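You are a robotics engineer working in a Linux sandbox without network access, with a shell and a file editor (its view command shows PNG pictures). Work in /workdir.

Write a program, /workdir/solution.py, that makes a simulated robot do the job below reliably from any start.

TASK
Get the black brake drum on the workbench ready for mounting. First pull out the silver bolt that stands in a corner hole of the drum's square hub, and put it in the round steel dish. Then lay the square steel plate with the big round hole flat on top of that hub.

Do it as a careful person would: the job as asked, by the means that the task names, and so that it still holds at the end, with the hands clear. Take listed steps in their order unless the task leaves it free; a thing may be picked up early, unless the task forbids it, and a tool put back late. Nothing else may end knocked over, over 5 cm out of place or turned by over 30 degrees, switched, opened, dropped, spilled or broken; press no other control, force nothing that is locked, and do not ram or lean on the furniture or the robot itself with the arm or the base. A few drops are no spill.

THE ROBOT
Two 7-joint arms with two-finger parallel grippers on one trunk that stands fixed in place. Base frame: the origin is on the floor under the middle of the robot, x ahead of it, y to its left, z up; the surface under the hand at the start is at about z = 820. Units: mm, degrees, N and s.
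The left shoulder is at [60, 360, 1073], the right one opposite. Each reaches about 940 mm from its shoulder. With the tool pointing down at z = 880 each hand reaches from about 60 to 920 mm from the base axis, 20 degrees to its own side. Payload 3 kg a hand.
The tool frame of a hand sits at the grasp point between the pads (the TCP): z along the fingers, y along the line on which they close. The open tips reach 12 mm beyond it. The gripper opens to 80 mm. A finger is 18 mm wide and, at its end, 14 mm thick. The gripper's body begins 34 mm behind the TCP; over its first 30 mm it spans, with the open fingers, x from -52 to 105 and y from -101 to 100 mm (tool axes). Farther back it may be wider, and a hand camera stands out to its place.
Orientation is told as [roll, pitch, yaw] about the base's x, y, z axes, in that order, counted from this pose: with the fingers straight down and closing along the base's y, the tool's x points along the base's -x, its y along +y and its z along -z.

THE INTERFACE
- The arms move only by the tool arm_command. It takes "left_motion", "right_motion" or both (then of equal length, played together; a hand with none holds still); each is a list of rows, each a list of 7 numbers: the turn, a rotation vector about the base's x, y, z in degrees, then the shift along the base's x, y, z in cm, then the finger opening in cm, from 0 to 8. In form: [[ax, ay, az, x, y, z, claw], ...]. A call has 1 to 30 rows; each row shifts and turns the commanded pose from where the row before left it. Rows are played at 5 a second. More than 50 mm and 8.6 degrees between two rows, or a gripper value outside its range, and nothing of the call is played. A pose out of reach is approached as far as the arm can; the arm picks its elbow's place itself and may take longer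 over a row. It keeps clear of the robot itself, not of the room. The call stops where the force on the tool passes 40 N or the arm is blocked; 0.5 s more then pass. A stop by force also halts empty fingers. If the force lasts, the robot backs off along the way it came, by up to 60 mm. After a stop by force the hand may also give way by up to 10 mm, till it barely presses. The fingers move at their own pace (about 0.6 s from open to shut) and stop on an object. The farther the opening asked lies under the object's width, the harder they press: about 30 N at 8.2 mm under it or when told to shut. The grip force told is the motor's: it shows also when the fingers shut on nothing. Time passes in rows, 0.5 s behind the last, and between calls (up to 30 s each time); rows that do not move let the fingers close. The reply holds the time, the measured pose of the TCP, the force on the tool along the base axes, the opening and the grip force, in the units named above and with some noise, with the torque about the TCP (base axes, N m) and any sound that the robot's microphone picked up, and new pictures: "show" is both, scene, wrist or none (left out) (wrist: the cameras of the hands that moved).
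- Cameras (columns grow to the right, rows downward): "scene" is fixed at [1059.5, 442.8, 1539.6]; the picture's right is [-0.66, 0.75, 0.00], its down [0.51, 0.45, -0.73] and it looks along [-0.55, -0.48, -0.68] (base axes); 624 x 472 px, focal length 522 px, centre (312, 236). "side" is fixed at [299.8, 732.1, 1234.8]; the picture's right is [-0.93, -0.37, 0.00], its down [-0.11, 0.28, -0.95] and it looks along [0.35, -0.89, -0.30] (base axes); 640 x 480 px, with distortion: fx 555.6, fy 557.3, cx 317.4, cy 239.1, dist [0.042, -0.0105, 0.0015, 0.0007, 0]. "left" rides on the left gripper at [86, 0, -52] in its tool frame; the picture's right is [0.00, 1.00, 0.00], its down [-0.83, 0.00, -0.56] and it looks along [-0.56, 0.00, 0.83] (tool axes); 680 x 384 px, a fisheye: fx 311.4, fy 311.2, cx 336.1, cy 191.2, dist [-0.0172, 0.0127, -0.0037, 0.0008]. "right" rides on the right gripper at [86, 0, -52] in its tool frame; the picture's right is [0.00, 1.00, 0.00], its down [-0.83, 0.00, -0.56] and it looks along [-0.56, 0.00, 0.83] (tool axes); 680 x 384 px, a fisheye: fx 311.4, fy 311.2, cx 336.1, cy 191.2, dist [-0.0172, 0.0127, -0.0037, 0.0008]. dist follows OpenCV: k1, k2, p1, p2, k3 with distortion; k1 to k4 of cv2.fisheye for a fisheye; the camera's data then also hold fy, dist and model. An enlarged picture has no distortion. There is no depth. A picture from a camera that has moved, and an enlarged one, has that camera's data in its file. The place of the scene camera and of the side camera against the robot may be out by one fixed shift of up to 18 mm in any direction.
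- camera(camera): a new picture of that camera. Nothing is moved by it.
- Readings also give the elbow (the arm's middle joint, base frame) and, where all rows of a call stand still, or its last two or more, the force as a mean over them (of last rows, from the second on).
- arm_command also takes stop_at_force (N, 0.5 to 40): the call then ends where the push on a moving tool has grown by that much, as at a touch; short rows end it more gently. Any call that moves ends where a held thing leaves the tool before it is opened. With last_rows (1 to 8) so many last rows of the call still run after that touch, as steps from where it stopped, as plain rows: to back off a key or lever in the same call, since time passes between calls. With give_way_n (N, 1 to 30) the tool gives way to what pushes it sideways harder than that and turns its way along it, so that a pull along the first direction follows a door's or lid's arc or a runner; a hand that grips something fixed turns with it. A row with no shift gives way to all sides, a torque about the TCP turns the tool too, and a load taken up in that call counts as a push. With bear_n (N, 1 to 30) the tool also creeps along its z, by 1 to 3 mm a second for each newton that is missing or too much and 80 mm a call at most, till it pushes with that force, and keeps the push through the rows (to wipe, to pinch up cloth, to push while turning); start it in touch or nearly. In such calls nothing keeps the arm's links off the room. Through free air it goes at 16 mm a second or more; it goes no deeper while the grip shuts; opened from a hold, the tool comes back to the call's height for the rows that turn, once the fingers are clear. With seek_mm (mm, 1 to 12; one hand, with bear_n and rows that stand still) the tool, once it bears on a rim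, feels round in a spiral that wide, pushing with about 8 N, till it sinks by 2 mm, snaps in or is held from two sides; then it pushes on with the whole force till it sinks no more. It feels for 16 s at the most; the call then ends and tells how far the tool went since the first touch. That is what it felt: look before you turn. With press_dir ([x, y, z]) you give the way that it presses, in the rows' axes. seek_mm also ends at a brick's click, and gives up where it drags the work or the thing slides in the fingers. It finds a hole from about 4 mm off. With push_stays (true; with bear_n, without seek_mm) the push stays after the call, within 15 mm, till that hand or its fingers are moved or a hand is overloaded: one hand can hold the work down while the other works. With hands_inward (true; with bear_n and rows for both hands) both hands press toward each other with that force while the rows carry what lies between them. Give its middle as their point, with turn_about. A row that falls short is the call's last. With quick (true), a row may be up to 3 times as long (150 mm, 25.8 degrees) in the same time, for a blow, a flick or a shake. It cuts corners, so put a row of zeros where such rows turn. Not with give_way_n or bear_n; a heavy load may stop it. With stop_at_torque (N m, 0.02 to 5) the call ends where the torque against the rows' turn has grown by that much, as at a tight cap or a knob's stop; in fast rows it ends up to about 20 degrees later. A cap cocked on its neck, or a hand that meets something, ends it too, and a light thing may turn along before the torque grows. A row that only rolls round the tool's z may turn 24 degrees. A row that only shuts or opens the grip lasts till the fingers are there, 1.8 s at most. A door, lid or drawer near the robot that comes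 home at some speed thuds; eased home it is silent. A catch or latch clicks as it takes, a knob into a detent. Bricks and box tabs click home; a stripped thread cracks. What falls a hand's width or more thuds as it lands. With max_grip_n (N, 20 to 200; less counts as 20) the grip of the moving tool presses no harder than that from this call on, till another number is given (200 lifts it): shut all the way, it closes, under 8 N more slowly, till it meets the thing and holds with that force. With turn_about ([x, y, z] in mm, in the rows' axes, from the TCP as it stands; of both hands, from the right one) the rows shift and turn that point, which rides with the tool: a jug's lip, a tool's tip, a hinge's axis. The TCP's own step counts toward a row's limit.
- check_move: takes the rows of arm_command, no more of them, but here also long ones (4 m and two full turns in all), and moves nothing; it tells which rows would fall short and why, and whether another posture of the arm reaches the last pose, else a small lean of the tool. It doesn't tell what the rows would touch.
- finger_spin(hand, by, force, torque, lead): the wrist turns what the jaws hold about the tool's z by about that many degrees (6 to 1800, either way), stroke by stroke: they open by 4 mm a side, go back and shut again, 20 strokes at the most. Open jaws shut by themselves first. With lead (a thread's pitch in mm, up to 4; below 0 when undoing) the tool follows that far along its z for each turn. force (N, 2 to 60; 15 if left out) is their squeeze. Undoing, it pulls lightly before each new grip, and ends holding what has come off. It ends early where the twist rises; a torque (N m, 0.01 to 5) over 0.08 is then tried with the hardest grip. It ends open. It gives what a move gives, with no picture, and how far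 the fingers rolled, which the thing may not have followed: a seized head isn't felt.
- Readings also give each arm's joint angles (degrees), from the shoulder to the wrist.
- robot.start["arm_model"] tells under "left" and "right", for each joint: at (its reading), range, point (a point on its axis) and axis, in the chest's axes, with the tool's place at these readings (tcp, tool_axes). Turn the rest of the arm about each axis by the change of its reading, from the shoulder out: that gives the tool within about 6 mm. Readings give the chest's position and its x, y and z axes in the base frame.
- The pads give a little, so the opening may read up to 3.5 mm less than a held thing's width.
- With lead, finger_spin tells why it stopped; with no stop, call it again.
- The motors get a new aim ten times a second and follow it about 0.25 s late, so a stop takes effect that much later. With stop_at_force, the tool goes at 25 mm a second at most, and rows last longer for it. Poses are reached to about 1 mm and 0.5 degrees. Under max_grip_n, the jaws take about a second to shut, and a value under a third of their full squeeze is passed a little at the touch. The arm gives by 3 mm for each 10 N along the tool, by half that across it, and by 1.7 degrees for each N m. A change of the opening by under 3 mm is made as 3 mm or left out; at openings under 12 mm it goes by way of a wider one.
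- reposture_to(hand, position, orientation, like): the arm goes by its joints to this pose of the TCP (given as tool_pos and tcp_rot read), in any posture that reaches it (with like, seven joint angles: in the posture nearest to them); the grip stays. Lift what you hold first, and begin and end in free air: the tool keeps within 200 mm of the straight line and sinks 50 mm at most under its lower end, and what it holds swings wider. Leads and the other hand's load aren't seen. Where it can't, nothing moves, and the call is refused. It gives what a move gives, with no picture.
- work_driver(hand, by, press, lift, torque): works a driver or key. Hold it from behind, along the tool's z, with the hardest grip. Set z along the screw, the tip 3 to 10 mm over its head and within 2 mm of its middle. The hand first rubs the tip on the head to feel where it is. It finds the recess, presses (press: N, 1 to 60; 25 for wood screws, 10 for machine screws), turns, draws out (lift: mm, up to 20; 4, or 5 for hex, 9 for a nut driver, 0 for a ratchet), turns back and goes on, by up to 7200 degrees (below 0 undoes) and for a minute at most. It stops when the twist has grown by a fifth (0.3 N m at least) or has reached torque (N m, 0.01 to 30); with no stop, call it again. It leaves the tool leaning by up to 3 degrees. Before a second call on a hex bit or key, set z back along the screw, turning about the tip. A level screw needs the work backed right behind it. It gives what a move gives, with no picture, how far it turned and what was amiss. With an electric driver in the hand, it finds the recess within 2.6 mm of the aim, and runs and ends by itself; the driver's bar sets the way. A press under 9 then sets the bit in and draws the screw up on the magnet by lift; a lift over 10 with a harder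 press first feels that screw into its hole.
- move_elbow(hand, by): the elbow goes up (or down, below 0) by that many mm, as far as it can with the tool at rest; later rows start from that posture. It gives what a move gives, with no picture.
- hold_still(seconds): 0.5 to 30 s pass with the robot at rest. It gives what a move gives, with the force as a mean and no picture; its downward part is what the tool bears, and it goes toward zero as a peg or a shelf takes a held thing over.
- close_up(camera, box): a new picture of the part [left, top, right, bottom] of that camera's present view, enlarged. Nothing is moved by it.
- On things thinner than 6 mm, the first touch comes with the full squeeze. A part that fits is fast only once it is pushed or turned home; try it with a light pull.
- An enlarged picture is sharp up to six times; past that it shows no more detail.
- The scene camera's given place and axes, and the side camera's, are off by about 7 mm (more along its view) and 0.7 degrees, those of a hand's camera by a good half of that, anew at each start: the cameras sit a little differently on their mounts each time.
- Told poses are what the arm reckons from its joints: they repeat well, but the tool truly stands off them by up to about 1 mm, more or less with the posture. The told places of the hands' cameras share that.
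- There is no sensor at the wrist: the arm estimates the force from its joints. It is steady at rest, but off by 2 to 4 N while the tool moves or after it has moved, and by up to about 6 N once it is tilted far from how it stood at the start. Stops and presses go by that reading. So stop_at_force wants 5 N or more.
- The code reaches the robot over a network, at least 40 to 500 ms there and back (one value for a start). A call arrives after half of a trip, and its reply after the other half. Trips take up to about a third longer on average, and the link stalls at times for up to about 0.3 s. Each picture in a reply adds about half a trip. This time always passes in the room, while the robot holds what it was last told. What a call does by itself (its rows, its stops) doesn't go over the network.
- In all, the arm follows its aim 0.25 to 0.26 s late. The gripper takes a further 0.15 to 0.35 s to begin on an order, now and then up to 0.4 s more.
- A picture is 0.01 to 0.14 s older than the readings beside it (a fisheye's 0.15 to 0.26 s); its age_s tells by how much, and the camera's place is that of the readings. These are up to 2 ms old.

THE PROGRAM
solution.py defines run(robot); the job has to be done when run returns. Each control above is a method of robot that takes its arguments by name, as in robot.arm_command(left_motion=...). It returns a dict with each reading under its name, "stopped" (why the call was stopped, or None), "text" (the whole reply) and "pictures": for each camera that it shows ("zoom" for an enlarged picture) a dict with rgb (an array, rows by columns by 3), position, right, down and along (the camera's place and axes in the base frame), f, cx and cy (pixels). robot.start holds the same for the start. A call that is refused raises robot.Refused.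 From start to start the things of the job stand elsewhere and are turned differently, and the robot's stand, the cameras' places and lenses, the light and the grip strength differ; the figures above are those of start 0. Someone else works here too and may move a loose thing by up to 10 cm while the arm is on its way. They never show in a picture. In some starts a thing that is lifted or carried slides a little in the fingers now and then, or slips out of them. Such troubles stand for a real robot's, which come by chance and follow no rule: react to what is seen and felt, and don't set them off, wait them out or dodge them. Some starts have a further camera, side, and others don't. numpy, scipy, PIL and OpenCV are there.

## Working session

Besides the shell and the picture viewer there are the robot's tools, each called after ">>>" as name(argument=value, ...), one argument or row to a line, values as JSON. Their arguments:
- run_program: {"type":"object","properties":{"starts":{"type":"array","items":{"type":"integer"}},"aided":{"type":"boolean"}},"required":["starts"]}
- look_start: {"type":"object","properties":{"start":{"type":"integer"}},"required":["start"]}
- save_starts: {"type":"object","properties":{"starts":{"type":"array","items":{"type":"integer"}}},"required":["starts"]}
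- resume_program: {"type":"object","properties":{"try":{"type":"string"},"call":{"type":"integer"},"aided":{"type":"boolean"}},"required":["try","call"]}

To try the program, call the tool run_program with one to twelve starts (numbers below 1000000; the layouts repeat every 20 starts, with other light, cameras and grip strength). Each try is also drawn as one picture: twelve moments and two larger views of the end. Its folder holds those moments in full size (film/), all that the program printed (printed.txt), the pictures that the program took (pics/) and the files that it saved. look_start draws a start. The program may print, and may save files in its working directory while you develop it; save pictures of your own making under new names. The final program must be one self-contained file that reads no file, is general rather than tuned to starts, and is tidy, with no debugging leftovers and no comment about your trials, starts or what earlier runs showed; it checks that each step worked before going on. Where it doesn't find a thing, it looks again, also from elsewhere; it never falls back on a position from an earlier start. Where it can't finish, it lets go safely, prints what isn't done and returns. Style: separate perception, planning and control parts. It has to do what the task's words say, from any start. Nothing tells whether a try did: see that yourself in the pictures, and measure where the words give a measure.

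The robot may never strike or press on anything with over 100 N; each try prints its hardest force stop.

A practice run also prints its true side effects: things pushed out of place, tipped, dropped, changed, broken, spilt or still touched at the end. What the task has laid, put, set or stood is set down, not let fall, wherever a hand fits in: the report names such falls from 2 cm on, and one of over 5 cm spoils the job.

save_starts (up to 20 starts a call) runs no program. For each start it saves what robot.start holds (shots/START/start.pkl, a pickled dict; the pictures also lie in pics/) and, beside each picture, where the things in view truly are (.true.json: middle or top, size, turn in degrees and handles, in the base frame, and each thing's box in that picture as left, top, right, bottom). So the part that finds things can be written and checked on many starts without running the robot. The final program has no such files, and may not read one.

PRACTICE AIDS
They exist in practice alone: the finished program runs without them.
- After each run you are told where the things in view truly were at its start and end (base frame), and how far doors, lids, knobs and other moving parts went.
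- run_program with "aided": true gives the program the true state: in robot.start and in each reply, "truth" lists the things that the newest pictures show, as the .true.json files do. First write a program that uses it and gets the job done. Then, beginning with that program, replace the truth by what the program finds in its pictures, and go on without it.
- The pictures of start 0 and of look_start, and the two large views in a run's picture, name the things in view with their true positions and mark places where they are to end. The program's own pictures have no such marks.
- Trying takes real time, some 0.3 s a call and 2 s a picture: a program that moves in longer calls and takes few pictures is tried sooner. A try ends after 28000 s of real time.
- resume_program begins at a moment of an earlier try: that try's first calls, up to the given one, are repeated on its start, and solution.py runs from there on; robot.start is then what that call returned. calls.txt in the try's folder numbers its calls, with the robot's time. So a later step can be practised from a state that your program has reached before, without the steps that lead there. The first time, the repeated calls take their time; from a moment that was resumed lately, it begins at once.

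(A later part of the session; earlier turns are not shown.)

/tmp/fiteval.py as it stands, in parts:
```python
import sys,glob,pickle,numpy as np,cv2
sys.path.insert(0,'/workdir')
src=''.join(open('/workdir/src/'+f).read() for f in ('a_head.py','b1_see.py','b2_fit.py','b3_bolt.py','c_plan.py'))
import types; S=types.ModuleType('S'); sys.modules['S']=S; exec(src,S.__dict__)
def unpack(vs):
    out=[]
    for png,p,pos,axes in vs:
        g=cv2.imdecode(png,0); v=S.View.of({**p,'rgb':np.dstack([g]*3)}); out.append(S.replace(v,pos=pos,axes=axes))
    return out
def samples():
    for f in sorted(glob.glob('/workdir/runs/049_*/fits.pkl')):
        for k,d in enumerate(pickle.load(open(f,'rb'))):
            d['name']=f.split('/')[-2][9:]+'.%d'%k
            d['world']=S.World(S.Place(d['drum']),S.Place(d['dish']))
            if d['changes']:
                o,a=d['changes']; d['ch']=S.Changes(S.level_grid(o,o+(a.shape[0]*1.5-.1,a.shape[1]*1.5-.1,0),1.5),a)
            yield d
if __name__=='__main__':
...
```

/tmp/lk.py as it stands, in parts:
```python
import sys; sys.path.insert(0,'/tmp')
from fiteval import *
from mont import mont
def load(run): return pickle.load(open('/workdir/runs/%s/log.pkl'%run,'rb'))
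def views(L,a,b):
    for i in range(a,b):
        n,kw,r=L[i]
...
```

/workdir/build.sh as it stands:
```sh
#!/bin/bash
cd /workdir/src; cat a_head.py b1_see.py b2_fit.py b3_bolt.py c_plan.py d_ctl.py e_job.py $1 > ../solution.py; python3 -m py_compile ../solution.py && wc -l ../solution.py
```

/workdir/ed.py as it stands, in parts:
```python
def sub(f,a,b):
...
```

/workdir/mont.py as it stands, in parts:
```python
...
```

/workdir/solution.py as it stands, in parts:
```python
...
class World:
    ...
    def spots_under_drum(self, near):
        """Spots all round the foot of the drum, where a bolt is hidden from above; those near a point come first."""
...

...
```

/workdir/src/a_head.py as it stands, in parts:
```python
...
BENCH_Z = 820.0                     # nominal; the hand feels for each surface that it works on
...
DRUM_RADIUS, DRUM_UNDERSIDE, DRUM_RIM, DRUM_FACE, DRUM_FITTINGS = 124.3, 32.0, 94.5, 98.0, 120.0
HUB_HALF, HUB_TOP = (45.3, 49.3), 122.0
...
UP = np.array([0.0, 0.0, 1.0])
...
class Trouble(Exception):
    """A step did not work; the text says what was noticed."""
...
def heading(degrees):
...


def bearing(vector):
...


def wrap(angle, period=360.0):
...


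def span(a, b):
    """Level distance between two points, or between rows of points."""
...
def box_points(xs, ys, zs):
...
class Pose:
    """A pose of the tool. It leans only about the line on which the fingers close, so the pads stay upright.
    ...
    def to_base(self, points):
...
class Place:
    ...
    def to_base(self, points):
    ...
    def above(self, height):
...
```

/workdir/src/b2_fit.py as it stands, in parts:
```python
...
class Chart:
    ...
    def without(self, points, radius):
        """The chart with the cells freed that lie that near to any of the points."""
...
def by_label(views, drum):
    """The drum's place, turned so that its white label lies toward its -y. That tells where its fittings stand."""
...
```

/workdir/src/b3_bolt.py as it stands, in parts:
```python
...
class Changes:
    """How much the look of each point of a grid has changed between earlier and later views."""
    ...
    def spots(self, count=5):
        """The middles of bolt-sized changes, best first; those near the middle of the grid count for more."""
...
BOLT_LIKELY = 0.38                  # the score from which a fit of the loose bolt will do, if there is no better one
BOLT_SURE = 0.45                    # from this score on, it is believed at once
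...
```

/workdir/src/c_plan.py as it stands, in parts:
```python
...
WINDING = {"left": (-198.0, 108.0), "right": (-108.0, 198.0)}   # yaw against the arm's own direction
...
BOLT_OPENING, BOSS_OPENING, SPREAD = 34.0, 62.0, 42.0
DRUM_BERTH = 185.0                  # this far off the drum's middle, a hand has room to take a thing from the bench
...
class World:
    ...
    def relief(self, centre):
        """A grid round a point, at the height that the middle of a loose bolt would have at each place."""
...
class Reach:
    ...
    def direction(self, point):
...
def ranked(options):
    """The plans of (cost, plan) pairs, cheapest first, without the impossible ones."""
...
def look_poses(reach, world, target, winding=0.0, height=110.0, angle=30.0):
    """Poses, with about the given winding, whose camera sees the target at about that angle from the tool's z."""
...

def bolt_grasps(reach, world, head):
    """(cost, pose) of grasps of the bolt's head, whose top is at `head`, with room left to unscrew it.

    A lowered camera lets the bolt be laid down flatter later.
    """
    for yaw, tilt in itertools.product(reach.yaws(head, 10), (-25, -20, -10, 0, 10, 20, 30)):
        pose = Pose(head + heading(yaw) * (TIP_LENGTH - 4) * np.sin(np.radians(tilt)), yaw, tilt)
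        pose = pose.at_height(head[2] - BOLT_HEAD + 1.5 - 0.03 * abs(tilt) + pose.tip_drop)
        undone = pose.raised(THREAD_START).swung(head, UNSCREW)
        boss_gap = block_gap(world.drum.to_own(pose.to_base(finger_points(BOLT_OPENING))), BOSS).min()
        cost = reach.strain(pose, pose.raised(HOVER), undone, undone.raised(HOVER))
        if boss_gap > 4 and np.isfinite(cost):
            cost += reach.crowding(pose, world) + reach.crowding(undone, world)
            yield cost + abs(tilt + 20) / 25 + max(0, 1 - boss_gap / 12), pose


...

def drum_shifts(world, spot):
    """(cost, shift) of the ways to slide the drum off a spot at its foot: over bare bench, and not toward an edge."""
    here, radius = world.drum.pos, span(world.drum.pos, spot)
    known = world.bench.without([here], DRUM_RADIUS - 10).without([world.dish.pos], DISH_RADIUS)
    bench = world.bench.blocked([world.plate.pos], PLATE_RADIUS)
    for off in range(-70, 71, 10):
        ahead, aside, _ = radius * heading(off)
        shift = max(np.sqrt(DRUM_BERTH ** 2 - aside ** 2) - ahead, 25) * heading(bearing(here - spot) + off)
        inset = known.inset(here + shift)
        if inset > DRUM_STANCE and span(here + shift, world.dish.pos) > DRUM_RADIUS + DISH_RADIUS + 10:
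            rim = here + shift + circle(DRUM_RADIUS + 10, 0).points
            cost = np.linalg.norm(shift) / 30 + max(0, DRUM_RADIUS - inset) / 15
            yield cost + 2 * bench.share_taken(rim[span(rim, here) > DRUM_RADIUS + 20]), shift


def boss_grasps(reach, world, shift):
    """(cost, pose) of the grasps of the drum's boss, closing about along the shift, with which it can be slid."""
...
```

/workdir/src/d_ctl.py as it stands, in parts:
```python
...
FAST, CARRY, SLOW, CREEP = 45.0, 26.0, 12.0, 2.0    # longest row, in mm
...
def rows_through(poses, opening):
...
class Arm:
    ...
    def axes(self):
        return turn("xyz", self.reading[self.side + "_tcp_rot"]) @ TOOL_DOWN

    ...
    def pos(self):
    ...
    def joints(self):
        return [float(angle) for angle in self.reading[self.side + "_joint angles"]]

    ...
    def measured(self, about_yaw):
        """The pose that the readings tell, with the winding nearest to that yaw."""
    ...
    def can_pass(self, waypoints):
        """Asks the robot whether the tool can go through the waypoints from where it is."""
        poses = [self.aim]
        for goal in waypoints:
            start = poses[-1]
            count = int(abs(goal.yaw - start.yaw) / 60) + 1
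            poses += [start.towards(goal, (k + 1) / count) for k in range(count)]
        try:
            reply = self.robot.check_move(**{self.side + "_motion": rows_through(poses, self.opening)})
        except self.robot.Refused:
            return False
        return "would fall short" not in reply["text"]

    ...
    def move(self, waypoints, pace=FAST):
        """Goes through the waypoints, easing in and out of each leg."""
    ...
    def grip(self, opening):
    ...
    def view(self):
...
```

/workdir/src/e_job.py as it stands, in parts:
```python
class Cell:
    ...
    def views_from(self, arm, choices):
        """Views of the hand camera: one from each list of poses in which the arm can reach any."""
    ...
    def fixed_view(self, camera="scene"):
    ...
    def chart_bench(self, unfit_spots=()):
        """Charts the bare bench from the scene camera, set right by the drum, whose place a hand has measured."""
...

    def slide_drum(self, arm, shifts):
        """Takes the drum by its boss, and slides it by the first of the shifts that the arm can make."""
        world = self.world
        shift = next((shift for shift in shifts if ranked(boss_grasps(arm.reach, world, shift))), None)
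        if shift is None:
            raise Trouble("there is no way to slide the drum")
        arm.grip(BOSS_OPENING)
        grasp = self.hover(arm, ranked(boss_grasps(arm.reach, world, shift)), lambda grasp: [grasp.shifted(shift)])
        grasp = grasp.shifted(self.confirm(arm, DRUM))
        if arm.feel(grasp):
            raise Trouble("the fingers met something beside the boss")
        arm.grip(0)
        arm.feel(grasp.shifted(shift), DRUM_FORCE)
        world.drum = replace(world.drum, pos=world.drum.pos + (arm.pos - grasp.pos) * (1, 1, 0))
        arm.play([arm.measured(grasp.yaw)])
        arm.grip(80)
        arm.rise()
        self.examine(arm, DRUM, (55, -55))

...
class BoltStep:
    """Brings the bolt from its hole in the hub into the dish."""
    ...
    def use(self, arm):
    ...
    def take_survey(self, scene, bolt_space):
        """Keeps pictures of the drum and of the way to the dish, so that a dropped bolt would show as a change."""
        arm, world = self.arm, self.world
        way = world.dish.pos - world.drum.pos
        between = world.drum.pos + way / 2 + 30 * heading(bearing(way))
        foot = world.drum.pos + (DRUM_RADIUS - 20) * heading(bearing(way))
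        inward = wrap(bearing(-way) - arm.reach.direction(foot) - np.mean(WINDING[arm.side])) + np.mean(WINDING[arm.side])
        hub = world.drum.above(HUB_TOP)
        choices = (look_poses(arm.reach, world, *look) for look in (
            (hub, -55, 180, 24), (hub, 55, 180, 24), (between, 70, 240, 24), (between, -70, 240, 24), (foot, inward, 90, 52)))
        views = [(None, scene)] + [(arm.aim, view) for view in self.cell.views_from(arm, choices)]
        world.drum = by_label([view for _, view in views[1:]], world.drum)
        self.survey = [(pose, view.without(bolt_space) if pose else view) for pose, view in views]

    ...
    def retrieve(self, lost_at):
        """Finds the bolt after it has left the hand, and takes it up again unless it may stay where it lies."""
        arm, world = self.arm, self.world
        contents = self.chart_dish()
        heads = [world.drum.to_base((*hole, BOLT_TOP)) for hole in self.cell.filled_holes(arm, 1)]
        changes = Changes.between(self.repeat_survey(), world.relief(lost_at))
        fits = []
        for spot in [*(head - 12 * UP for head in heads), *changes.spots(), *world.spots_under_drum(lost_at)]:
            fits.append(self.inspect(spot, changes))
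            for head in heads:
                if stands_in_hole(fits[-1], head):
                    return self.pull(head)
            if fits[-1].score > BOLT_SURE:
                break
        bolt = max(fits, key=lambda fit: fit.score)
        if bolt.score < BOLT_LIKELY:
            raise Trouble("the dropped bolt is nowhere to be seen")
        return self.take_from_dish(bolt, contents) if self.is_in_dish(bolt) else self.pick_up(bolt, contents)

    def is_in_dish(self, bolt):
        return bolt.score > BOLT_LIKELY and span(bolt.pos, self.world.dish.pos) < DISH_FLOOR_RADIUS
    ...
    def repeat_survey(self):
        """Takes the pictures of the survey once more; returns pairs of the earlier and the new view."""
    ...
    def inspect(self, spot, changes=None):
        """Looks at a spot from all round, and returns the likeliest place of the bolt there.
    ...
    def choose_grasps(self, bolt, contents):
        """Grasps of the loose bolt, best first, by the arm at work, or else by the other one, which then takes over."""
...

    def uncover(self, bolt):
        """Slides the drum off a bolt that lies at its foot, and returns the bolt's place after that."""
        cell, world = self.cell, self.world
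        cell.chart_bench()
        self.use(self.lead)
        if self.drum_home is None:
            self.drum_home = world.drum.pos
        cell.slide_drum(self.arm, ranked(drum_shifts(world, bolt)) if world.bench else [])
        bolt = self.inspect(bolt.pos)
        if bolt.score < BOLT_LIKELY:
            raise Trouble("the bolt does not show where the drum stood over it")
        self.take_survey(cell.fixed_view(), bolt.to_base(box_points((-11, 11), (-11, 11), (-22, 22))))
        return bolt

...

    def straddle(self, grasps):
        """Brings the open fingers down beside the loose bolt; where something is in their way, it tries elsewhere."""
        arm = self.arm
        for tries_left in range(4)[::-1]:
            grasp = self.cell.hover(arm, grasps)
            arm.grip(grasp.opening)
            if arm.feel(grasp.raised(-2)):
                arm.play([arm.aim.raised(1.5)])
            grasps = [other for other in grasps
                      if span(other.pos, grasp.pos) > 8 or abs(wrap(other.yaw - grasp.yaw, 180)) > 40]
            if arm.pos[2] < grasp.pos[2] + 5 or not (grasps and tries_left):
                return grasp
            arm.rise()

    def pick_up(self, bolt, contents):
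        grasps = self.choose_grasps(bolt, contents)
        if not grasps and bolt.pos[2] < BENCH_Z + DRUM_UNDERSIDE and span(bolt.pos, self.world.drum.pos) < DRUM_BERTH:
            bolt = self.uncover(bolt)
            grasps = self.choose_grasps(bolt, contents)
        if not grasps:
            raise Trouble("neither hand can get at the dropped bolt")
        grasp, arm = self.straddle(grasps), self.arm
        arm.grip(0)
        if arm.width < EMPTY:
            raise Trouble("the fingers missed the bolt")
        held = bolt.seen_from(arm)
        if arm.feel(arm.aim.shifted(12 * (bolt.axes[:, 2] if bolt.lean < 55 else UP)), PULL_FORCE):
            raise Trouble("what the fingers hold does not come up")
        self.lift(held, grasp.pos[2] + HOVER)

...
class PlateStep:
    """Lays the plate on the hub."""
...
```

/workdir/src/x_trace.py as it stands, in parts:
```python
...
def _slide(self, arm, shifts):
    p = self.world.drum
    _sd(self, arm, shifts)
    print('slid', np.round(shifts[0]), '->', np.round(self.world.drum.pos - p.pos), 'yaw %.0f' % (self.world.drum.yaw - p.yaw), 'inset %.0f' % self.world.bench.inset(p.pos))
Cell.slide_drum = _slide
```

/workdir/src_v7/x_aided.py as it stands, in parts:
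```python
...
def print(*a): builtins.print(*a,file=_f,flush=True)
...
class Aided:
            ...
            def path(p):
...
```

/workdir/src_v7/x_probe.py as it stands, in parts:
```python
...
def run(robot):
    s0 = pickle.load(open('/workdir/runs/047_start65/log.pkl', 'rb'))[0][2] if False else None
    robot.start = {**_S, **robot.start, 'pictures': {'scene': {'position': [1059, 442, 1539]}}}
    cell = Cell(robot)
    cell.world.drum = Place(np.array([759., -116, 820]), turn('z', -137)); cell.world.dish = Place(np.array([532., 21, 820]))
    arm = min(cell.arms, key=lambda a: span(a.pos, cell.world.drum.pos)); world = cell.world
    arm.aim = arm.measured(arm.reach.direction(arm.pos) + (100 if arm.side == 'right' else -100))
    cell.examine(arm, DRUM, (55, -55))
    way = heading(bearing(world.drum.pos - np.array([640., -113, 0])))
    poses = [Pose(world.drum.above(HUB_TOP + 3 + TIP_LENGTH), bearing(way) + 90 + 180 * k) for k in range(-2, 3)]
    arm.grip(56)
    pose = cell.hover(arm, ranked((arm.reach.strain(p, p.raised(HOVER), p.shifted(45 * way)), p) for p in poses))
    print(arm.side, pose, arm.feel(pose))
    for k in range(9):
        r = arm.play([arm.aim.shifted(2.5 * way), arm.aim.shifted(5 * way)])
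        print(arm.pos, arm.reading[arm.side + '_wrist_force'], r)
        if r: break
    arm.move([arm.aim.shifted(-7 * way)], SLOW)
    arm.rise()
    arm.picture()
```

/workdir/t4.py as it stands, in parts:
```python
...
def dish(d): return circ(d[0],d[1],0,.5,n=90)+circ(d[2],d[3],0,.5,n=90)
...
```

```bash
cd /workdir && cat > /tmp/e1.py <<'EOF'
import sys; sys.path.insert(0,'/workdir')
from ed import *
between('e_job.py','''        arm, world = self.arm, self.world
        way = world.dish.pos - world.drum.pos
''','''        world.drum = by_label(''','''        arm, world = self.arm, self.world
        views = [(None, scene)] + [(arm.aim, view) for view in self.cell.views_from(arm, survey_poses(arm.reach, world))]
''')
sub('e_job.py','''        views = [(None, scene)] + [(arm.aim, view) for view in self.cell.views_from(arm, survey_poses(arm.reach, world))]
        world.drum = by_label([view for _, view in views[1:]], world.drum)
        self.survey = [(pose, view.without(bolt_space) if pose else view) for pose, view in views]
''','''        views = [(arm.aim, view) for view in self.cell.views_from(arm, survey_poses(arm.reach, world))]
        world.drum = by_label([view for _, view in views], world.drum)
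        self.survey = [(None, scene)] + [(pose, view.without(bolt_space)) for pose, view in views]
''')
sub('c_plan.py','''def bolt_grasps(reach, world, head):''','''def survey_poses(reach, world):
    """Lists of poses for views of where the bolt may drop: the drum, the way to the dish, and the drum's foot."""
    way = bearing(world.dish.pos - world.drum.pos)
    hub, between = world.drum.above(HUB_TOP), (world.drum.pos + world.dish.pos) / 2 + 30 * heading(way)
    foot, middle = world.drum.pos + (DRUM_RADIUS - 20) * heading(way), np.mean(WINDING[reach.side])
    inward = middle + wrap(way + 180 - reach.direction(foot) - middle)
    for look in ((hub, -55, 180, 24), (hub, 55, 180, 24), (between, 70, 240, 24), (between, -70, 240, 24),
                 (foot, inward, 90, 52)):
        yield look_poses(reach, world, *look)


def bolt_grasps(reach, world, head):''')
sub('e_job.py','''        changes = Changes.between(self.repeat_survey(), world.relief(lost_at))
        fits = []
        for spot in [*(head - 12 * UP for head in heads), *changes.spots(), *world.spots_under_drum(lost_at)]:
''','''        pairs = self.repeat_survey()
        changes = Changes.between(pairs, world.relief(lost_at))
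        fits = []
        for spot in [*(head - 12 * UP for head in heads), *changes.spots()]:
''')
sub('e_job.py','''        bolt = max(fits, key=lambda fit: fit.score)
        if bolt.score < BOLT_LIKELY:
''','''        bolt = max(fits, key=lambda fit: fit.score)
        hidden = change_under_drum(pairs, world.drum) if bolt.score < BOLT_SURE else None
        if hidden is not None:
            bolt = self.uncover(hidden)
        if bolt.score < BOLT_LIKELY:
''')
between('e_job.py','''    def uncover(self, bolt):''','''    def straddle(self, grasps):''','''    def uncover(self, spot):
        """Slides the drum off a spot at its foot, and returns the place of the bolt that lies there."""
        cell, world = self.cell, self.world
        cell.chart_bench()
        self.use(self.lead)
        if self.drum_home is None:
            self.drum_home = world.drum.pos
        cell.slide_drum(self.arm, ranked(drum_shifts(world, spot)) if world.bench else [])
        bolt = self.inspect(spot)
        if bolt.score < BOLT_LIKELY:
            self.put_drum_back()
            raise Trouble("the bolt does not show where the drum stood over it")
        self.take_survey(cell.fixed_view(), bolt.to_base(box_points((-11, 11), (-11, 11), (-22, 22))))
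        return bolt

    def put_drum_back(self):
        self.use(self.lead)
        self.cell.slide_drum(self.arm, [self.drum_home - self.world.drum.pos])
        if span(self.world.drum.pos, self.drum_home) > 20:
            raise Trouble("the drum did not slide back")
        self.drum_home = None

''')
sub('e_job.py','''        grasps = self.choose_grasps(bolt, contents)
        if not grasps and bolt.pos[2] < BENCH_Z + DRUM_UNDERSIDE and span(bolt.pos, self.world.drum.pos) < DRUM_BERTH:
            bolt = self.uncover(bolt)
            grasps = self.choose_grasps(bolt, contents)
''','''        grasps = self.choose_grasps(bolt, contents)
        room = span(bolt.pos, self.world.drum.pos) - DRUM_RADIUS
        if bolt.pos[2] < BENCH_Z + DRUM_UNDERSIDE and room < (25 if grasps else 55):
            bolt = self.uncover(bolt.pos)
            grasps = self.choose_grasps(bolt, contents)
''')
EOF
python3 /tmp/e1.py
cat > src/x_rim.py <<'EOF'

_lay = BoltStep.lay_in_dish
ATTEMPTS = 6
def _drop(self):
    if getattr(self, 'dropped', 0):
        return _lay(self)
    self.dropped = 1
    arm, world = self.arm, self.world
    rng = np.random.default_rng(int(abs(self.cell.robot.start['left_tool_pos'][0] * 10 + world.dish.pos[0] * 1000)))
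    way = bearing(world.dish.pos - world.drum.pos) + rng.uniform(-45, 45)
    z = arm.aim.pos[2]
    def at(r): return Pose(world.drum.pos * (1, 1, 0) + r * heading(way) + z * UP, arm.aim.yaw, arm.aim.tilt)
    arm.move([at(175)], CARRY)
    step = rng.uniform(8, 16)
    poses = [at(175 - step * k) for k in range(1, 9)]
    rows = rows_through([arm.aim, *poses], 0)
    j = max(int(round((175 - 150) / step)) - 2, 0)
    for r in rows[j:]: r[6] = min(arm.width / 10 + 2, 8)
    arm.reading = arm.robot.arm_command(**{arm.side + '_motion': rows})
    arm.aim = arm.measured(poses[-1].yaw) if arm.reading['stopped'] else poses[-1]
    arm.holds = None
    arm.last_held_at = at(140).pos
    raise Trouble('drop %d' % j)
BoltStep.lay_in_dish = _drop
PlateStep.attempt = lambda self: None
_cud = change_under_drum
def change_under_drum(pairs, drum):
    s = _cud(pairs, drum)
    print('hidden', None if s is None else (np.round(s), 'r %.0f' % span(s, drum.pos)))
    return s
EOF
./build.sh "x_trace.py x_rim.py x_dev.py"; cat /tmp/fiteval.py | wc -l; awk 'length>120' src/[a-e]*.py; cat runs/056_start133/printed.txt | head -40
```

```text
2150 ../solution.py
19
[123 451s] insp v9 r133 s0.43 l80 err 1 tr 133
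[183 537s] insp v8 r134 s0.53 l80 err 2 tr 133
[192 559s] Trouble: the fingers missed the bolt.
[260 663s] insp v4 r117 s0.31 l90 err 11 tr 107
[314 762s] insp v4 r114 s0.37 l90 err 19 tr 107
[450 1012s] Trouble: the dropped bolt is nowhere to be seen.
[491 1078s] insp v4 r116 s0.31 l90 err 18 tr 107
[559 1202s] insp v4 r116 s0.35 l110 err 28 tr 107
[712 1481s] Trouble: the dropped bolt is nowhere to be seen.
[753 1547s] insp v4 r119 s0.31 l100 err 22 tr 107
[834 1690s] insp v9 r98 s0.53 l80 err 174 tr 107
[842 1728s] Trouble: the fingers missed the bolt.
[882 1790s] insp v4 r117 s0.33 l90 err 14 tr 107
[1027 2026s] insp v4 r117 s0.36 l110 err 29 tr 107
[1086 2136s] Trouble: the dropped bolt is nowhere to be seen.
[1125 2197s] insp v4 r118 s0.31 l70 err 19 tr 107
[1275 2455s] insp v4 r115 s0.38 l70 err 221 tr 107
[1300 2486s] insp v8 r107 s0.35 l80 err 1 tr 107
[1379 2642s] slid [ 84 -73   0.] -> [ 78 -67   0.] yaw -4 inset -61
[1391 2659s] Trouble: the bolt does not show where the drum stood over it.
[1487 2816s] insp v9 r72 s0.47 l80 err 137 tr 134
[1495 2854s] Trouble: the fingers missed the bolt.
[1581 2988s] insp v9 r44 s0.40 l100 err 170 tr 134
[1608 3028s] insp v9 r71 s0.46 l80 err 138 tr 134
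[1617 3069s] Trouble: the fingers missed the bolt.
[1700 3197s] insp v9 r48 s0.41 l90 err 168 tr 134
[1727 3238s] insp v9 r134 s0.58 l80 err 1 tr 134
[1739 3269s] Trouble: the fingers missed the bolt.
[1853 3443s] insp v9 r134 s0.60 l80 err 1 tr 135
[1875 3500s] slid [34 58  0.] -> [32 47  0.] yaw 0 inset 58
[1887 3517s] insp v4 r179 s0.70 l80 err 1 tr 179
[1957 3638s] insp v9 r320 s0.50 l80 err 1 tr 320
[1976 3684s] slid [-110   20    0.] -> [-104   18    0.] yaw -3 inset 71
```

```bash
cd /workdir && cat > /tmp/e2.py <<'EOF'
import sys; sys.path.insert(0,'/workdir')
from ed import *
between('e_job.py','''    def slide_drum(self, arm, shifts):''','''        arm.grip(BOSS_OPENING)''','''    def slide_drum(self, arm, shift):
        """Takes the drum by its boss, and slides it along the bench."""
        world = self.world
''')
between('e_job.py','''    def uncover(self, spot):''','''        bolt = self.inspect(spot)
        if bolt.score < BOLT_LIKELY:
            self.put_drum_back()''','''    def uncover(self, spot):
        """Slides the drum off a spot at its foot and returns the place of the bolt there; None if it has no room."""
        cell, world = self.cell, self.world
        cell.chart_bench()
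        shifts = ranked(drum_shifts(self.lead.reach, world, spot)) if world.bench else []
        if not shifts:
            return None
        if self.drum_home is None:
            self.drum_home = world.drum.pos
        self.use(self.lead)
        cell.slide_drum(self.arm, shifts[0])
''')
sub('e_job.py','self.cell.slide_drum(self.arm, [self.drum_home - self.world.drum.pos])','self.cell.slide_drum(self.arm, self.drum_home - self.world.drum.pos)')
sub('e_job.py','bolt = self.uncover(hidden)\n','bolt = self.uncover(hidden) or bolt\n')
sub('e_job.py','bolt = self.uncover(bolt.pos)\n','bolt = self.uncover(bolt.pos) or bolt\n')
sub('c_plan.py','def drum_shifts(world, spot):','def drum_shifts(reach, world, spot):')
sub('c_plan.py','''            cost = np.linalg.norm(shift) / 30 + max(0, DRUM_RADIUS - inset) / 15
''','''            cost = min((cost for cost, _ in boss_grasps(reach, world, shift)), default=np.inf)
            cost += np.linalg.norm(shift) / 30 + max(0, DRUM_RADIUS - inset) / 15
''')
s=open('/workdir/src/x_trace.py').read()
s=s.replace("np.round(shifts[0])","np.round(shifts)")
open('/workdir/src/x_trace.py','w').write(s)
EOF
python3 /tmp/e2.py; ./build.sh "x_trace.py x_rim.py x_dev.py"; awk 'length>120' src/[a-e]*.py
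```

```text
2151 ../solution.py
```

>>> run_program(
  starts=[0,1,2,3,4,5,6,7,8,9,10,13],
  aided=true,
)

```text
start 0: the program ran to its end; ended at 461 s after 253 calls; force stops 0; side effects: none; picture: runs/057_start0/film.png
truly, at the start (base frame, mm): silver flange bolt middle [743.0, 17.0, 939.0], turned -135.0 degrees; steel parts dish middle [587.0, -180.0, 841.0], turned -91.0 degrees; steel setting plate middle [706.0, 215.0, 825.0], turned -34.0 degrees; right brake drum middle [792.0, 14.0, 888.0], turned -135.0 degrees; nut middle [560.0, -197.0, 838.0], turned -56.0 degrees; washer middle [610.0, -212.0, 835.0], turned -96.0 degrees; nut middle [599.0, -181.0, 838.0], turned -26.0 degrees; nut middle [570.0, -153.0, 838.0], turned -86.0 degrees; washer middle [618.0, -155.0, 835.0], turned -96.0 degrees; crumpled paper ball middle [742.0, -391.0, 846.0], turned -135.0 degrees
truly, at the end (base frame, mm): silver flange bolt middle [558.0, -173.0, 842.0], turned -61.0 degrees; steel parts dish middle [587.0, -180.0, 841.0], turned -91.0 degrees; steel setting plate middle [705.0, 216.0, 825.0], turned -34.0 degrees; right brake drum middle [790.0, 23.0, 888.0], turned -133.0 degrees
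[48 85s] Trouble: drop 0.
[95 158s] insp v4 r134 s0.64 l80 err 1 tr 134
[117 205s] slid [-33  60   0.] -> [-31  49   0.] yaw -1 inset -94
[131 226s] insp v4 r175 s0.82 l90 err 1 tr 174
[205 367s] insp v9 r312 s0.54 l80 err 1 tr 312
[218 402s] Trouble: the left arm fell short by 46 mm.
[230 415s] Trouble: the drum is not seen in its place.
[251 456s] slid [ 39 -84   0.] -> [ 37 -74   0.] yaw 4 inset -17

start 1: the program ran to its end; ended at 424 s after 252 calls; force stops 0; side effects: none; picture: runs/057_start1/film.png
truly, at the start (base frame, mm): silver flange bolt middle [750.0, -296.0, 939.0], turned 159.0 degrees; steel parts dish middle [438.0, -69.0, 841.0], turned 86.0 degrees; steel setting plate middle [697.0, 173.0, 825.0], turned -58.0 degrees; right brake drum middle [767.0, -342.0, 888.0], turned 159.0 degrees; nut middle [466.0, -53.0, 838.0], turned 121.0 degrees; washer middle [417.0, -36.0, 835.0], turned 81.0 degrees; nut middle [427.0, -67.0, 838.0], turned 151.0 degrees; nut middle [454.0, -97.0, 838.0], turned 91.0 degrees; washer middle [406.0, -93.0, 835.0], turned 81.0 degrees
truly, at the end (base frame, mm): silver flange bolt middle [449.0, -55.0, 842.0], turned 12.0 degrees; steel parts dish middle [438.0, -69.0, 841.0], turned 86.0 degrees; steel setting plate middle [697.0, 173.0, 825.0], turned -58.0 degrees; right brake drum middle [768.0, -334.0, 888.0], turned 163.0 degrees
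[48 76s] Trouble: drop 1.
[91 135s] insp v4 r144 s0.65 l80 err 2 tr 144
[116 194s] slid [26 72  0.] -> [21 60  0.] yaw 1 inset -68
[128 210s] insp v4 r177 s0.66 l80 err 1 tr 176
[137 229s] Trouble: the right arm fell short by 8 mm.
[178 284s] insp v4 r177 s0.66 l80 err 1 tr 176
[232 381s] insp v9 r408 s0.53 l80 err 1 tr 408
[250 420s] slid [-21 -60   0.] -> [-21 -52   0.] yaw 3 inset -5

start 2: the program ran to its end; ended at 258 s after 132 calls; force stops 0; side effects: none; picture: runs/057_start2/film.png
truly, at the start (base frame, mm): silver flange bolt middle [708.0, -89.0, 939.0], turned -135.0 degrees; steel parts dish middle [504.0, -182.0, 841.0], turned -162.0 degrees; steel setting plate middle [663.0, 197.0, 825.0], turned 66.0 degrees; right brake drum middle [757.0, -92.0, 888.0], turned -135.0 degrees; nut middle [507.0, -193.0, 838.0], turned -97.0 degrees; washer middle [481.0, -214.0, 835.0], turned -167.0 degrees; nut middle [479.0, -162.0, 838.0], turned -127.0 degrees; washer middle [538.0, -203.0, 835.0], turned -167.0 degrees; nut middle [524.0, -157.0, 838.0], turned -157.0 degrees
truly, at the end (base frame, mm): silver flange bolt middle [496.0, -152.0, 842.0], turned 38.0 degrees; steel parts dish middle [504.0, -182.0, 841.0], turned -162.0 degrees; steel setting plate middle [663.0, 197.0, 825.0], turned 66.0 degrees; right brake drum middle [756.0, -92.0, 888.0], turned -135.0 degrees
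[48 93s] Trouble: drop 0.
[91 164s] insp v4 r153 s0.76 l80 err 1 tr 153
[129 246s] insp v4 r267 s0.68 l90 err 1 tr 267

start 3: the program ran to its end; ended at 292 s after 148 calls; force stops 0; side effects: none; picture: runs/057_start3/film.png
truly, at the start (base frame, mm): silver flange bolt middle [725.0, 99.0, 939.0], turned 41.0 degrees; steel parts dish middle [610.0, -292.0, 841.0], turned 102.0 degrees; steel setting plate middle [892.0, 365.0, 825.0], turned -91.0 degrees; right brake drum middle [676.0, 105.0, 888.0], turned 41.0 degrees; nut middle [633.0, -269.0, 838.0], turned 137.0 degrees; nut middle [598.0, -293.0, 838.0], turned 167.0 degrees; washer middle [581.0, -265.0, 835.0], turned 97.0 degrees; nut middle [633.0, -314.0, 838.0], turned 107.0 degrees; washer middle [586.0, -323.0, 835.0], turned 97.0 degrees; crumpled paper ball middle [742.0, -461.0, 846.0], turned -135.0 degrees
truly, at the end (base frame, mm): silver flange bolt middle [638.0, -291.0, 842.0], turned -74.0 degrees; steel parts dish middle [610.0, -292.0, 841.0], turned 102.0 degrees; steel setting plate middle [892.0, 365.0, 825.0], turned -91.0 degrees; right brake drum middle [677.0, 105.0, 888.0], turned 41.0 degrees
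[49 96s] Trouble: drop 0.
[92 170s] insp v4 r158 s0.62 l0 err 1 tr 158
[146 284s] insp v9 r398 s0.52 l80 err 1 tr 398

start 4: the program ran to its end; ended at 262 s after 135 calls; force stops 0; side effects: none; picture: runs/057_start4/film.png
truly, at the start (base frame, mm): silver flange bolt middle [710.0, -152.0, 939.0], turned -50.0 degrees; steel parts dish middle [394.0, -18.0, 841.0], turned 133.0 degrees; steel setting plate middle [897.0, 306.0, 825.0], turned -118.0 degrees; right brake drum middle [718.0, -104.0, 888.0], turned -50.0 degrees; crumpled paper ball middle [706.0, -426.0, 846.0], turned -135.0 degrees; nut middle [425.0, -25.0, 838.0], turned 138.0 degrees; washer middle [389.0, -57.0, 835.0], turned 128.0 degrees; nut middle [384.0, -25.0, 838.0], turned -162.0 degrees; nut middle [401.0, 14.0, 838.0], turned 168.0 degrees; washer middle [355.0, -10.0, 835.0], turned 128.0 degrees
truly, at the end (base frame, mm): silver flange bolt middle [410.0, -8.0, 842.0], turned -34.0 degrees; steel parts dish middle [394.0, -18.0, 841.0], turned 133.0 degrees; steel setting plate middle [897.0, 306.0, 825.0], turned -118.0 degrees; right brake drum middle [718.0, -104.0, 888.0], turned -50.0 degrees
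[49 92s] Trouble: drop 0.
[92 160s] insp v4 r150 s0.69 l0 err 1 tr 151
[132 249s] insp v4 r323 s0.61 l80 err 1 tr 322

start 5: the program ran to its end; ended at 373 s after 215 calls; force stops 1, the hardest at 40 N; side effects: none; picture: runs/057_start5/film.png
truly, at the start (base frame, mm): silver flange bolt middle [711.0, -111.0, 939.0], turned -138.0 degrees; steel parts dish middle [532.0, 21.0, 841.0], turned 123.0 degrees; steel setting plate middle [842.0, 377.0, 825.0], turned 160.0 degrees; right brake drum middle [759.0, -116.0, 888.0], turned -137.0 degrees; washer middle [520.0, -17.0, 835.0], turned 118.0 degrees; nut middle [544.0, 51.0, 838.0], turned 158.0 degrees; washer middle [495.0, 35.0, 835.0], turned 118.0 degrees; nut middle [521.0, 16.0, 838.0], turned -172.0 degrees; nut middle [561.0, 9.0, 838.0], turned 128.0 degrees
truly, at the end (base frame, mm): silver flange bolt middle [552.0, 25.0, 842.0], turned -63.0 degrees; steel parts dish middle [532.0, 21.0, 841.0], turned 123.0 degrees; steel setting plate middle [842.0, 377.0, 825.0], turned 160.0 degrees; right brake drum middle [763.0, -123.0, 888.0], turned -139.0 degrees
[49 85s] Trouble: drop 1.
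[107 172s] insp v9 r149 s0.54 l0 err 1 tr 148
[130 222s] slid [ 27 -24   0.] -> [ 19 -15   0.] yaw -1 inset 359
[143 240s] insp v4 r172 s0.67 l0 err 2 tr 172
[197 334s] insp v4 r275 s0.65 l70 err 2 tr 275
[213 367s] slid [-19  15   0.] -> [-16   7   0.] yaw -0 inset 335

start 6: the program ran to its end; ended at 420 s after 248 calls; force stops 1, the hardest at 40 N; side effects: none; picture: runs/057_start6/film.png
truly, at the start (base frame, mm): silver flange bolt middle [669.0, 321.0, 939.0], turned 1.0 degrees; steel parts dish middle [552.0, 111.0, 841.0], turned -149.0 degrees; steel setting plate middle [367.0, 502.0, 825.0], turned 23.0 degrees; right brake drum middle [636.0, 357.0, 888.0], turned 1.0 degrees; washer middle [537.0, 74.0, 835.0], turned -154.0 degrees; nut middle [557.0, 100.0, 838.0], turned -84.0 degrees; nut middle [523.0, 125.0, 838.0], turned -114.0 degrees; washer middle [590.0, 98.0, 835.0], turned -154.0 degrees; nut middle [566.0, 140.0, 838.0], turned -144.0 degrees; sponge middle [560.0, 630.0, 836.0]
truly, at the end (base frame, mm): silver flange bolt middle [550.0, 123.0, 854.0], turned -44.0 degrees; steel parts dish middle [552.0, 111.0, 841.0], turned -149.0 degrees; steel setting plate middle [367.0, 502.0, 825.0], turned 23.0 degrees; right brake drum middle [637.0, 356.0, 888.0], turned 1.0 degrees
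[49 82s] Trouble: the bolt has slipped out.
[110 171s] insp v9 r51 s0.36 l10 err 4 tr 48
[131 220s] Trouble: drop 1.
[192 311s] insp v9 r191 s0.51 l180 err 1 tr 191
[245 406s] insp v9 r250 s0.47 l180 err 1 tr 250

start 7: the program ran to its end; ended at 378 s after 231 calls; force stops 0; side effects: none; picture: runs/057_start7/film.png
truly, at the start (base frame, mm): silver flange bolt middle [773.0, -121.0, 939.0], turned 134.0 degrees; steel parts dish middle [406.0, -182.0, 841.0], turned 83.0 degrees; steel setting plate middle [632.0, 107.0, 825.0], turned 38.0 degrees; right brake drum middle [770.0, -170.0, 888.0], turned 135.0 degrees; nut middle [420.0, -211.0, 838.0], turned 88.0 degrees; nut middle [435.0, -168.0, 838.0], turned 118.0 degrees; nut middle [394.0, -180.0, 838.0], turned 148.0 degrees; washer middle [373.0, -204.0, 835.0], turned 78.0 degrees; washer middle [387.0, -148.0, 835.0], turned 78.0 degrees; crumpled paper ball middle [671.0, -532.0, 846.0], turned -135.0 degrees
truly, at the end (base frame, mm): silver flange bolt middle [399.0, -154.0, 843.0], turned 112.0 degrees; steel parts dish middle [406.0, -182.0, 841.0], turned 83.0 degrees; steel setting plate middle [632.0, 107.0, 825.0], turned 38.0 degrees; right brake drum middle [774.0, -173.0, 888.0], turned 136.0 degrees
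[52 91s] Trouble: drop 1.
[111 173s] insp v9 r147 s0.52 l0 err 1 tr 147
[133 220s] slid [38 -7  0.] -> [32 -4  0.] yaw 2 inset 174
[160 256s] insp v9 r178 s0.59 l0 err 2 tr 179
[213 341s] insp v4 r404 s0.63 l80 err 1 tr 403
[229 373s] slid [-32   4   0.] -> [-28   2   0.] yaw -0 inset 153

start 8: the program ran to its end; ended at 524 s after 342 calls; force stops 2, the hardest at 40 N; side effects: none; picture: runs/057_start8/film.png
truly, at the start (base frame, mm): silver flange bolt middle [794.0, -101.0, 939.0], turned -46.0 degrees; steel parts dish middle [482.0, -92.0, 841.0], turned 175.0 degrees; steel setting plate middle [928.0, 474.0, 825.0], turned -143.0 degrees; right brake drum middle [798.0, -52.0, 888.0], turned -45.0 degrees; washer middle [505.0, -124.0, 835.0], turned 170.0 degrees; nut middle [510.0, -76.0, 838.0], turned -180.0 degrees; nut middle [480.0, -104.0, 838.0], turned -120.0 degrees; washer middle [448.0, -112.0, 835.0], turned 170.0 degrees; nut middle [467.0, -64.0, 838.0], turned -150.0 degrees; crumpled paper ball middle [706.0, -426.0, 846.0], turned -135.0 degrees
truly, at the end (base frame, mm): silver flange bolt middle [486.0, -67.0, 842.0], turned 88.0 degrees; steel parts dish middle [482.0, -92.0, 841.0], turned 175.0 degrees; steel setting plate middle [928.0, 474.0, 825.0], turned -143.0 degrees; right brake drum middle [793.0, -40.0, 888.0], turned -40.0 degrees
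[49 78s] Trouble: drop 0.
[108 156s] insp v9 r146 s0.62 l0 err 1 tr 147
[130 203s] slid [-8 61  0.] -> [-6 51  0.] yaw -0 inset 377
[142 217s] insp v4 r178 s0.64 l0 err 1 tr 179
[174 270s] Trouble: the right arm was stopped (stopped in row 2 (right hand): the held thing left the tool).
[217 324s] insp v4 r213 s0.77 l80 err 2 tr 214
[229 350s] Trouble: the right arm was stopped (stopped in row 2 (right hand): the held thing left the tool).
[272 404s] insp v4 r296 s0.68 l80 err 2 tr 298
[324 484s] insp v9 r313 s0.56 l80 err 2 tr 314
[340 519s] slid [  6 -51   0.] -> [  0 -39   0.] yaw 5 inset 339

start 9: the program ran to its end; ended at 232 s after 144 calls; force stops 0; side effects: none; picture: runs/057_start9/film.png
truly, at the start (base frame, mm): silver flange bolt middle [662.0, -101.0, 939.0], turned -152.0 degrees; steel parts dish middle [357.0, -103.0, 841.0], turned -92.0 degrees; steel setting plate middle [336.0, 136.0, 825.0], turned 94.0 degrees; right brake drum middle [708.0, -118.0, 888.0], turned -152.0 degrees; sponge middle [560.0, 180.0, 836.0]; yellow flange bolt middle [612.0, 315.0, 840.0], turned 21.0 degrees; yellow flange bolt middle [600.0, 350.0, 840.0], turned -16.0 degrees; crumpled paper ball middle [801.0, -352.0, 846.0], turned -90.0 degrees; yellow flange bolt middle [612.0, 385.0, 840.0], turned -53.0 degrees; washer middle [388.0, -79.0, 835.0], turned -97.0 degrees; yellow flange bolt middle [600.0, 420.0, 840.0], turned -90.0 degrees; nut middle [340.0, -76.0, 838.0], turned -87.0 degrees; nut middle [369.0, -104.0, 838.0], turned -27.0 degrees; washer middle [379.0, -136.0, 835.0], turned -97.0 degrees
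truly, at the end (base frame, mm): silver flange bolt middle [336.0, -92.0, 842.0], turned -96.0 degrees; steel parts dish middle [357.0, -103.0, 841.0], turned -92.0 degrees; steel setting plate middle [336.0, 136.0, 825.0], turned 94.0 degrees; right brake drum middle [708.0, -118.0, 888.0], turned -152.0 degrees
[48 82s] Trouble: drop 0.
[91 142s] insp v4 r184 s0.65 l80 err 1 tr 185
[142 224s] insp v9 r373 s0.49 l80 err 1 tr 373

start 10: the program ran to its end; ended at 248 s after 150 calls; force stops 1, the hardest at 40 N; side effects: none; picture: runs/057_start10/film.png
truly, at the start (base frame, mm): silver flange bolt middle [465.0, 419.0, 939.0], turned 79.0 degrees; steel parts dish middle [315.0, 85.0, 841.0], turned -8.0 degrees; steel setting plate middle [321.0, 652.0, 825.0], turned 61.0 degrees; right brake drum middle [422.0, 394.0, 888.0], turned 79.0 degrees; sponge middle [560.0, 630.0, 836.0]; washer middle [294.0, 119.0, 835.0], turned -13.0 degrees; nut middle [329.0, 56.0, 838.0], turned 27.0 degrees; washer middle [350.0, 103.0, 835.0], turned -13.0 degrees; nut middle [318.0, 97.0, 838.0], turned 57.0 degrees
truly, at the end (base frame, mm): silver flange bolt middle [341.0, 78.0, 842.0], turned -43.0 degrees; steel parts dish middle [315.0, 85.0, 841.0], turned -8.0 degrees; steel setting plate middle [321.0, 652.0, 825.0], turned 61.0 degrees; right brake drum middle [423.0, 394.0, 888.0], turned 79.0 degrees
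[50 84s] Trouble: drop 0.
[111 177s] insp v9 r156 s0.60 l0 err 1 tr 157
[148 243s] insp v4 r326 s0.65 l80 err 2 tr 328

start 13: the program ran to its end; ended at 399 s after 232 calls; force stops 1, the hardest at 40 N; side effects: none; picture: runs/057_start13/film.png
truly, at the start (base frame, mm): silver flange bolt middle [555.0, 7.0, 939.0], turned -123.0 degrees; steel parts dish middle [567.0, -311.0, 841.0], turned 35.0 degrees; steel setting plate middle [758.0, 256.0, 825.0], turned 90.0 degrees; right brake drum middle [604.0, 14.0, 888.0], turned -123.0 degrees; washer middle [580.0, -274.0, 835.0], turned 30.0 degrees; nut middle [561.0, -301.0, 838.0], turned 100.0 degrees; nut middle [597.0, -323.0, 838.0], turned 70.0 degrees; washer middle [529.0, -301.0, 835.0], turned 30.0 degrees; nut middle [555.0, -341.0, 838.0], turned 40.0 degrees; crumpled paper ball middle [706.0, -497.0, 846.0], turned -135.0 degrees
truly, at the end (base frame, mm): silver flange bolt middle [574.0, -313.0, 854.0], turned -64.0 degrees; steel parts dish middle [567.0, -311.0, 841.0], turned 35.0 degrees; steel setting plate middle [758.0, 256.0, 825.0], turned 90.0 degrees; right brake drum middle [606.0, 17.0, 888.0], turned -119.0 degrees
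[49 85s] Trouble: drop 1.
[107 169s] insp v9 r143 s0.67 l0 err 1 tr 144
[130 220s] slid [36 29  0.] -> [30 25  0.] yaw 2 inset -100
[142 235s] insp v4 r179 s0.66 l0 err 1 tr 179
[213 355s] insp v9 r356 s0.47 l0 err 1 tr 357
[230 393s] slid [-30 -25   0.] -> [-27 -22   0.] yaw 2 inset -61
```

```bash
cd /workdir && cat > /tmp/l1.py <<'EOF'
import sys; sys.path.insert(0,'/tmp')
from lk import *
run,a,b,side=sys.argv[1],int(sys.argv[2]),int(sys.argv[3]),sys.argv[4]
L=load(run)
for i in range(a,b):
    n,kw,r=L[i]
    if isinstance(r,str): print(i,n,r); continue
    if n=='check_move': print(i,n,r['text'][:200].replace('\n',' ')); continue
    rows=kw.get(side+'_motion')
    s=np.sum(rows,axis=0).round(1)[:6] if rows else ''
    print(i,n,len(rows) if rows else '',s,{k:v for k,v in kw.items() if 'motion' not in k},r.get(side+'_tool_pos'),r.get(side+'_tcp_rot'),r.get(side+'_width'),r.get(side+'_wrist_force'),np.round(r.get(side+'_joint angles',[0])).astype(int).tolist(),r.get('stopped'))
EOF
python3 /tmp/l1.py 057_start0 203 232 left; python3 /tmp/l1.py 057_start1 128 139 right
```

```text
203 check_move every row is in reach
204 arm_command   {} [342.7, 488.9, 1221.0] [0.1, 0.2, 25.1] 79.8 [0.6, -0.2, 1.0] [54, -72, -38, 132, -39, 111, 50] None
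205 camera   {'camera': 'right'} None None None None [0] None
206 check_move every row is in reach
207 arm_command   {} [342.8, 489.1, 1220.9] [0.1, 0.2, 25.1] 79.8 [1.4, 0.3, 1.2] [54, -72, -38, 132, -39, 111, 50] None
208 arm_command 1 [0. 0. 0. 0. 0. 0.] {} [342.7, 489.0, 1221.0] [0.1, 0.2, 25.1] 61.8 [1.3, 0.1, 1.4] [54, -72, -38, 132, -39, 111, 50] None
209 check_move every row is in reach
210 arm_command 22 [  6.6 -13.5   2.1  41.9 -42.9 -21. ] {} [762.4, 60.5, 1011.6] [0.2, -14.5, 27.1] 61.8 [-0.1, -0.7, 2.6] [164, -68, -99, 70, -80, 87, 80] None
211 camera   {'camera': 'left'} None None None None [0] None
212 arm_command 28 [ 0.   0.   0.  -0.1  0.  -5.5] {'stop_at_force': 6.0} [762.0, 60.6, 955.6] [0.2, -14.6, 27.1] 61.8 [0.3, 0.9, 2.0] [163, -71, -102, 74, -83, 82, 82] None
213 arm_command 1 [0. 0. 0. 0. 0. 0.] {} [761.1, 63.6, 956.1] [0.2, -14.6, 27.4] 44.8 [-6.7, 8.2, 1.5] [162, -71, -102, 74, -83, 82, 82] None
214 arm_command 28 [ 0.   0.   0.   2.9 -4.6  0. ] {'stop_at_force': 34.0} [769.4, 58.1, 956.2] [-0.1, -14.5, 28.9] 44.8 [-20.2, 8.8, 0.3] [164, -82, -90, 70, -97, 91, 83] None
215 arm_command 2 [ 0.   0.   0.   0.2 -0.3  0. ] {'stop_at_force': 34.0} [769.7, 58.2, 956.3] [-0.4, -14.9, 29.2] 44.8 [-21.6, 8.1, 1.1] [164, -82, -90, 71, -97, 91, 83] None
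216 arm_command 1 [-0.   0.1  2.1 -2.1  4.5 -0.2] {} [753.4, 99.2, 956.2] [-1.3, -15.0, 30.8] 44.8 [3.6, -6.5, 3.7] [154, -82, -88, 82, -98, 91, 87] None
217 arm_command 1 [0. 0. 0. 0. 0. 0.] {} [753.4, 98.9, 956.5] [-1.2, -15.0, 30.8] 79.6 [1.0, -1.3, 1.9] [154, -82, -88, 82, -97, 91, 86] None
218 arm_command 7 [0.  0.  0.  0.  0.  5.5] {} [754.5, 101.8, 1009.5] [-1.2, -15.0, 31.3] 79.6 [1.4, 0.3, -1.5] [155, -78, -85, 80, -94, 94, 85] None
219 arm_command 1 [0. 0. 0. 0. 0. 0.] {} [754.5, 101.8, 1009.3] [-1.2, -15.0, 31.3] 79.6 [1.4, 0.6, -1.5] [155, -78, -85, 80, -94, 94, 85] None
220 arm_command 7 [0.  0.  0.  0.  0.  5.5] {} [754.6, 101.6, 1064.2] [-1.2, -14.9, 31.3] 79.6 [0.6, -0.5, -0.4] [157, -75, -82, 75, -92, 99, 83] None
221 arm_command 1 [0. 0. 0. 0. 0. 0.] {} [754.4, 101.7, 1064.5] [-1.6, -15.0, 31.4] 61.6 [1.9, -0.8, 0.6] [157, -75, -82, 76, -92, 98, 83] None
222 check_move left hand would fall short: row 5 (row 5: joint 1 at its end (1 is at the shoulder); short by 34.0 mm and 0.0 degrees; another posture of the arm reaches the last pose)
223 check_move left hand would fall short: row 5 (row 5: joint 1 at its end (1 is at the shoulder); short by 44.0 mm and 0.0 degrees; another posture of the arm reaches the last pose)
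224 check_move left hand would fall short: row 5 (row 5: joint 1 at its end (1 is at the shoulder); short by 27.0 mm and 0.0 degrees; another posture of the arm reaches the last pose)
225 check_move every row is in reach
226 arm_command 3 [0.  0.  0.  0.  0.  6.6] {} [754.4, 102.1, 1129.9] [-1.6, -15.0, 31.4] 61.6 [-0.1, -0.5, 0.4] [160, -70, -80, 68, -89, 102, 80] None
227 reposture_to   {'hand': 'left', 'position': [630.6927350903688, 117.56354776633654, 1130.0], 'orientation': [0.0, 0.0, -23.028429624553123], 'like': [7.2, -18.5, 6.8, 117.9, 2.2, 80.5, 13.3]} [630.5, 117.9, 1130.4] [-0.1, -0.2, -22.9] 61.6 [0.1, -1.0, -0.2] [26, 11, -3, 96, 1, 73, 0] None
228 check_move every row is in reach
229 arm_command 8 [ -0.7 -14.5  40.   13.9  -5.9 -11.7] {} [769.4, 58.1, 1012.9] [-0.1, -14.6, 17.2] 61.6 [-0.5, -0.4, 1.3] [32, 38, -10, 75, -4, 56, 44] None
230 camera   {'camera': 'left'} None None None None [0] None
231 arm_command 1 [0. 0. 0. 0. 0. 0.] {} [769.3, 58.2, 1012.9] [-0.1, -14.6, 17.1] 61.6 [-0.8, -0.8, 1.0] [32, 38, -10, 75, -4, 56, 44] None
128 camera   {'camera': 'right'} None None None None [0] None
129 check_move every row is in reach
130 arm_command 18 [  0.    0.  -93.3 -14.1  -7.5  11.6] {} [478.4, -422.1, 1107.5] [0.1, -0.4, 68.5] 79.8 [3.2, -1.1, 0.9] [16, -25, -22, 137, -9, 67, -69] None
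131 arm_command 18 [  0.    0.  -93.3 -14.1  -7.5  11.6] {} [337.1, -497.3, 1223.2] [0.4, -0.1, -24.7] 79.8 [2.4, -1.9, -0.3] [-13, -46, -9, 136, -6, 89, 5] None
132 camera   {'camera': 'scene'} None None None None [0] None
133 check_move every row is in reach
134 arm_command 17 [  0.    0.  -23.8  42.1  24.  -10.1] {} [758.7, -257.0, 1122.1] [0.3, -0.2, -48.5] 79.8 [0.5, -0.8, 2.2] [0, 29, 11, 71, -5, 80, 60] None
135 camera   {'camera': 'right'} None None None None [0] None
136 check_move every row is in reach
137 arm_command 21 [  0.    0.  110.    0.7  -6.5   0. ] {} [765.1, -323.1, 1121.5] [0.1, -0.2, 61.4] 79.8 [0.7, -1.2, 1.3] [-14, 31, 24, 70, -12, 82, -52] None
138 arm_command 1 [0. 0. 0. 0. 0. 0.] {} [765.1, -322.9, 1121.6] [0.0, -0.2, 61.4] 79.8 [0.6, -1.1, 1.2] [-14, 31, 24, 70, -12, 82, -52] None
```

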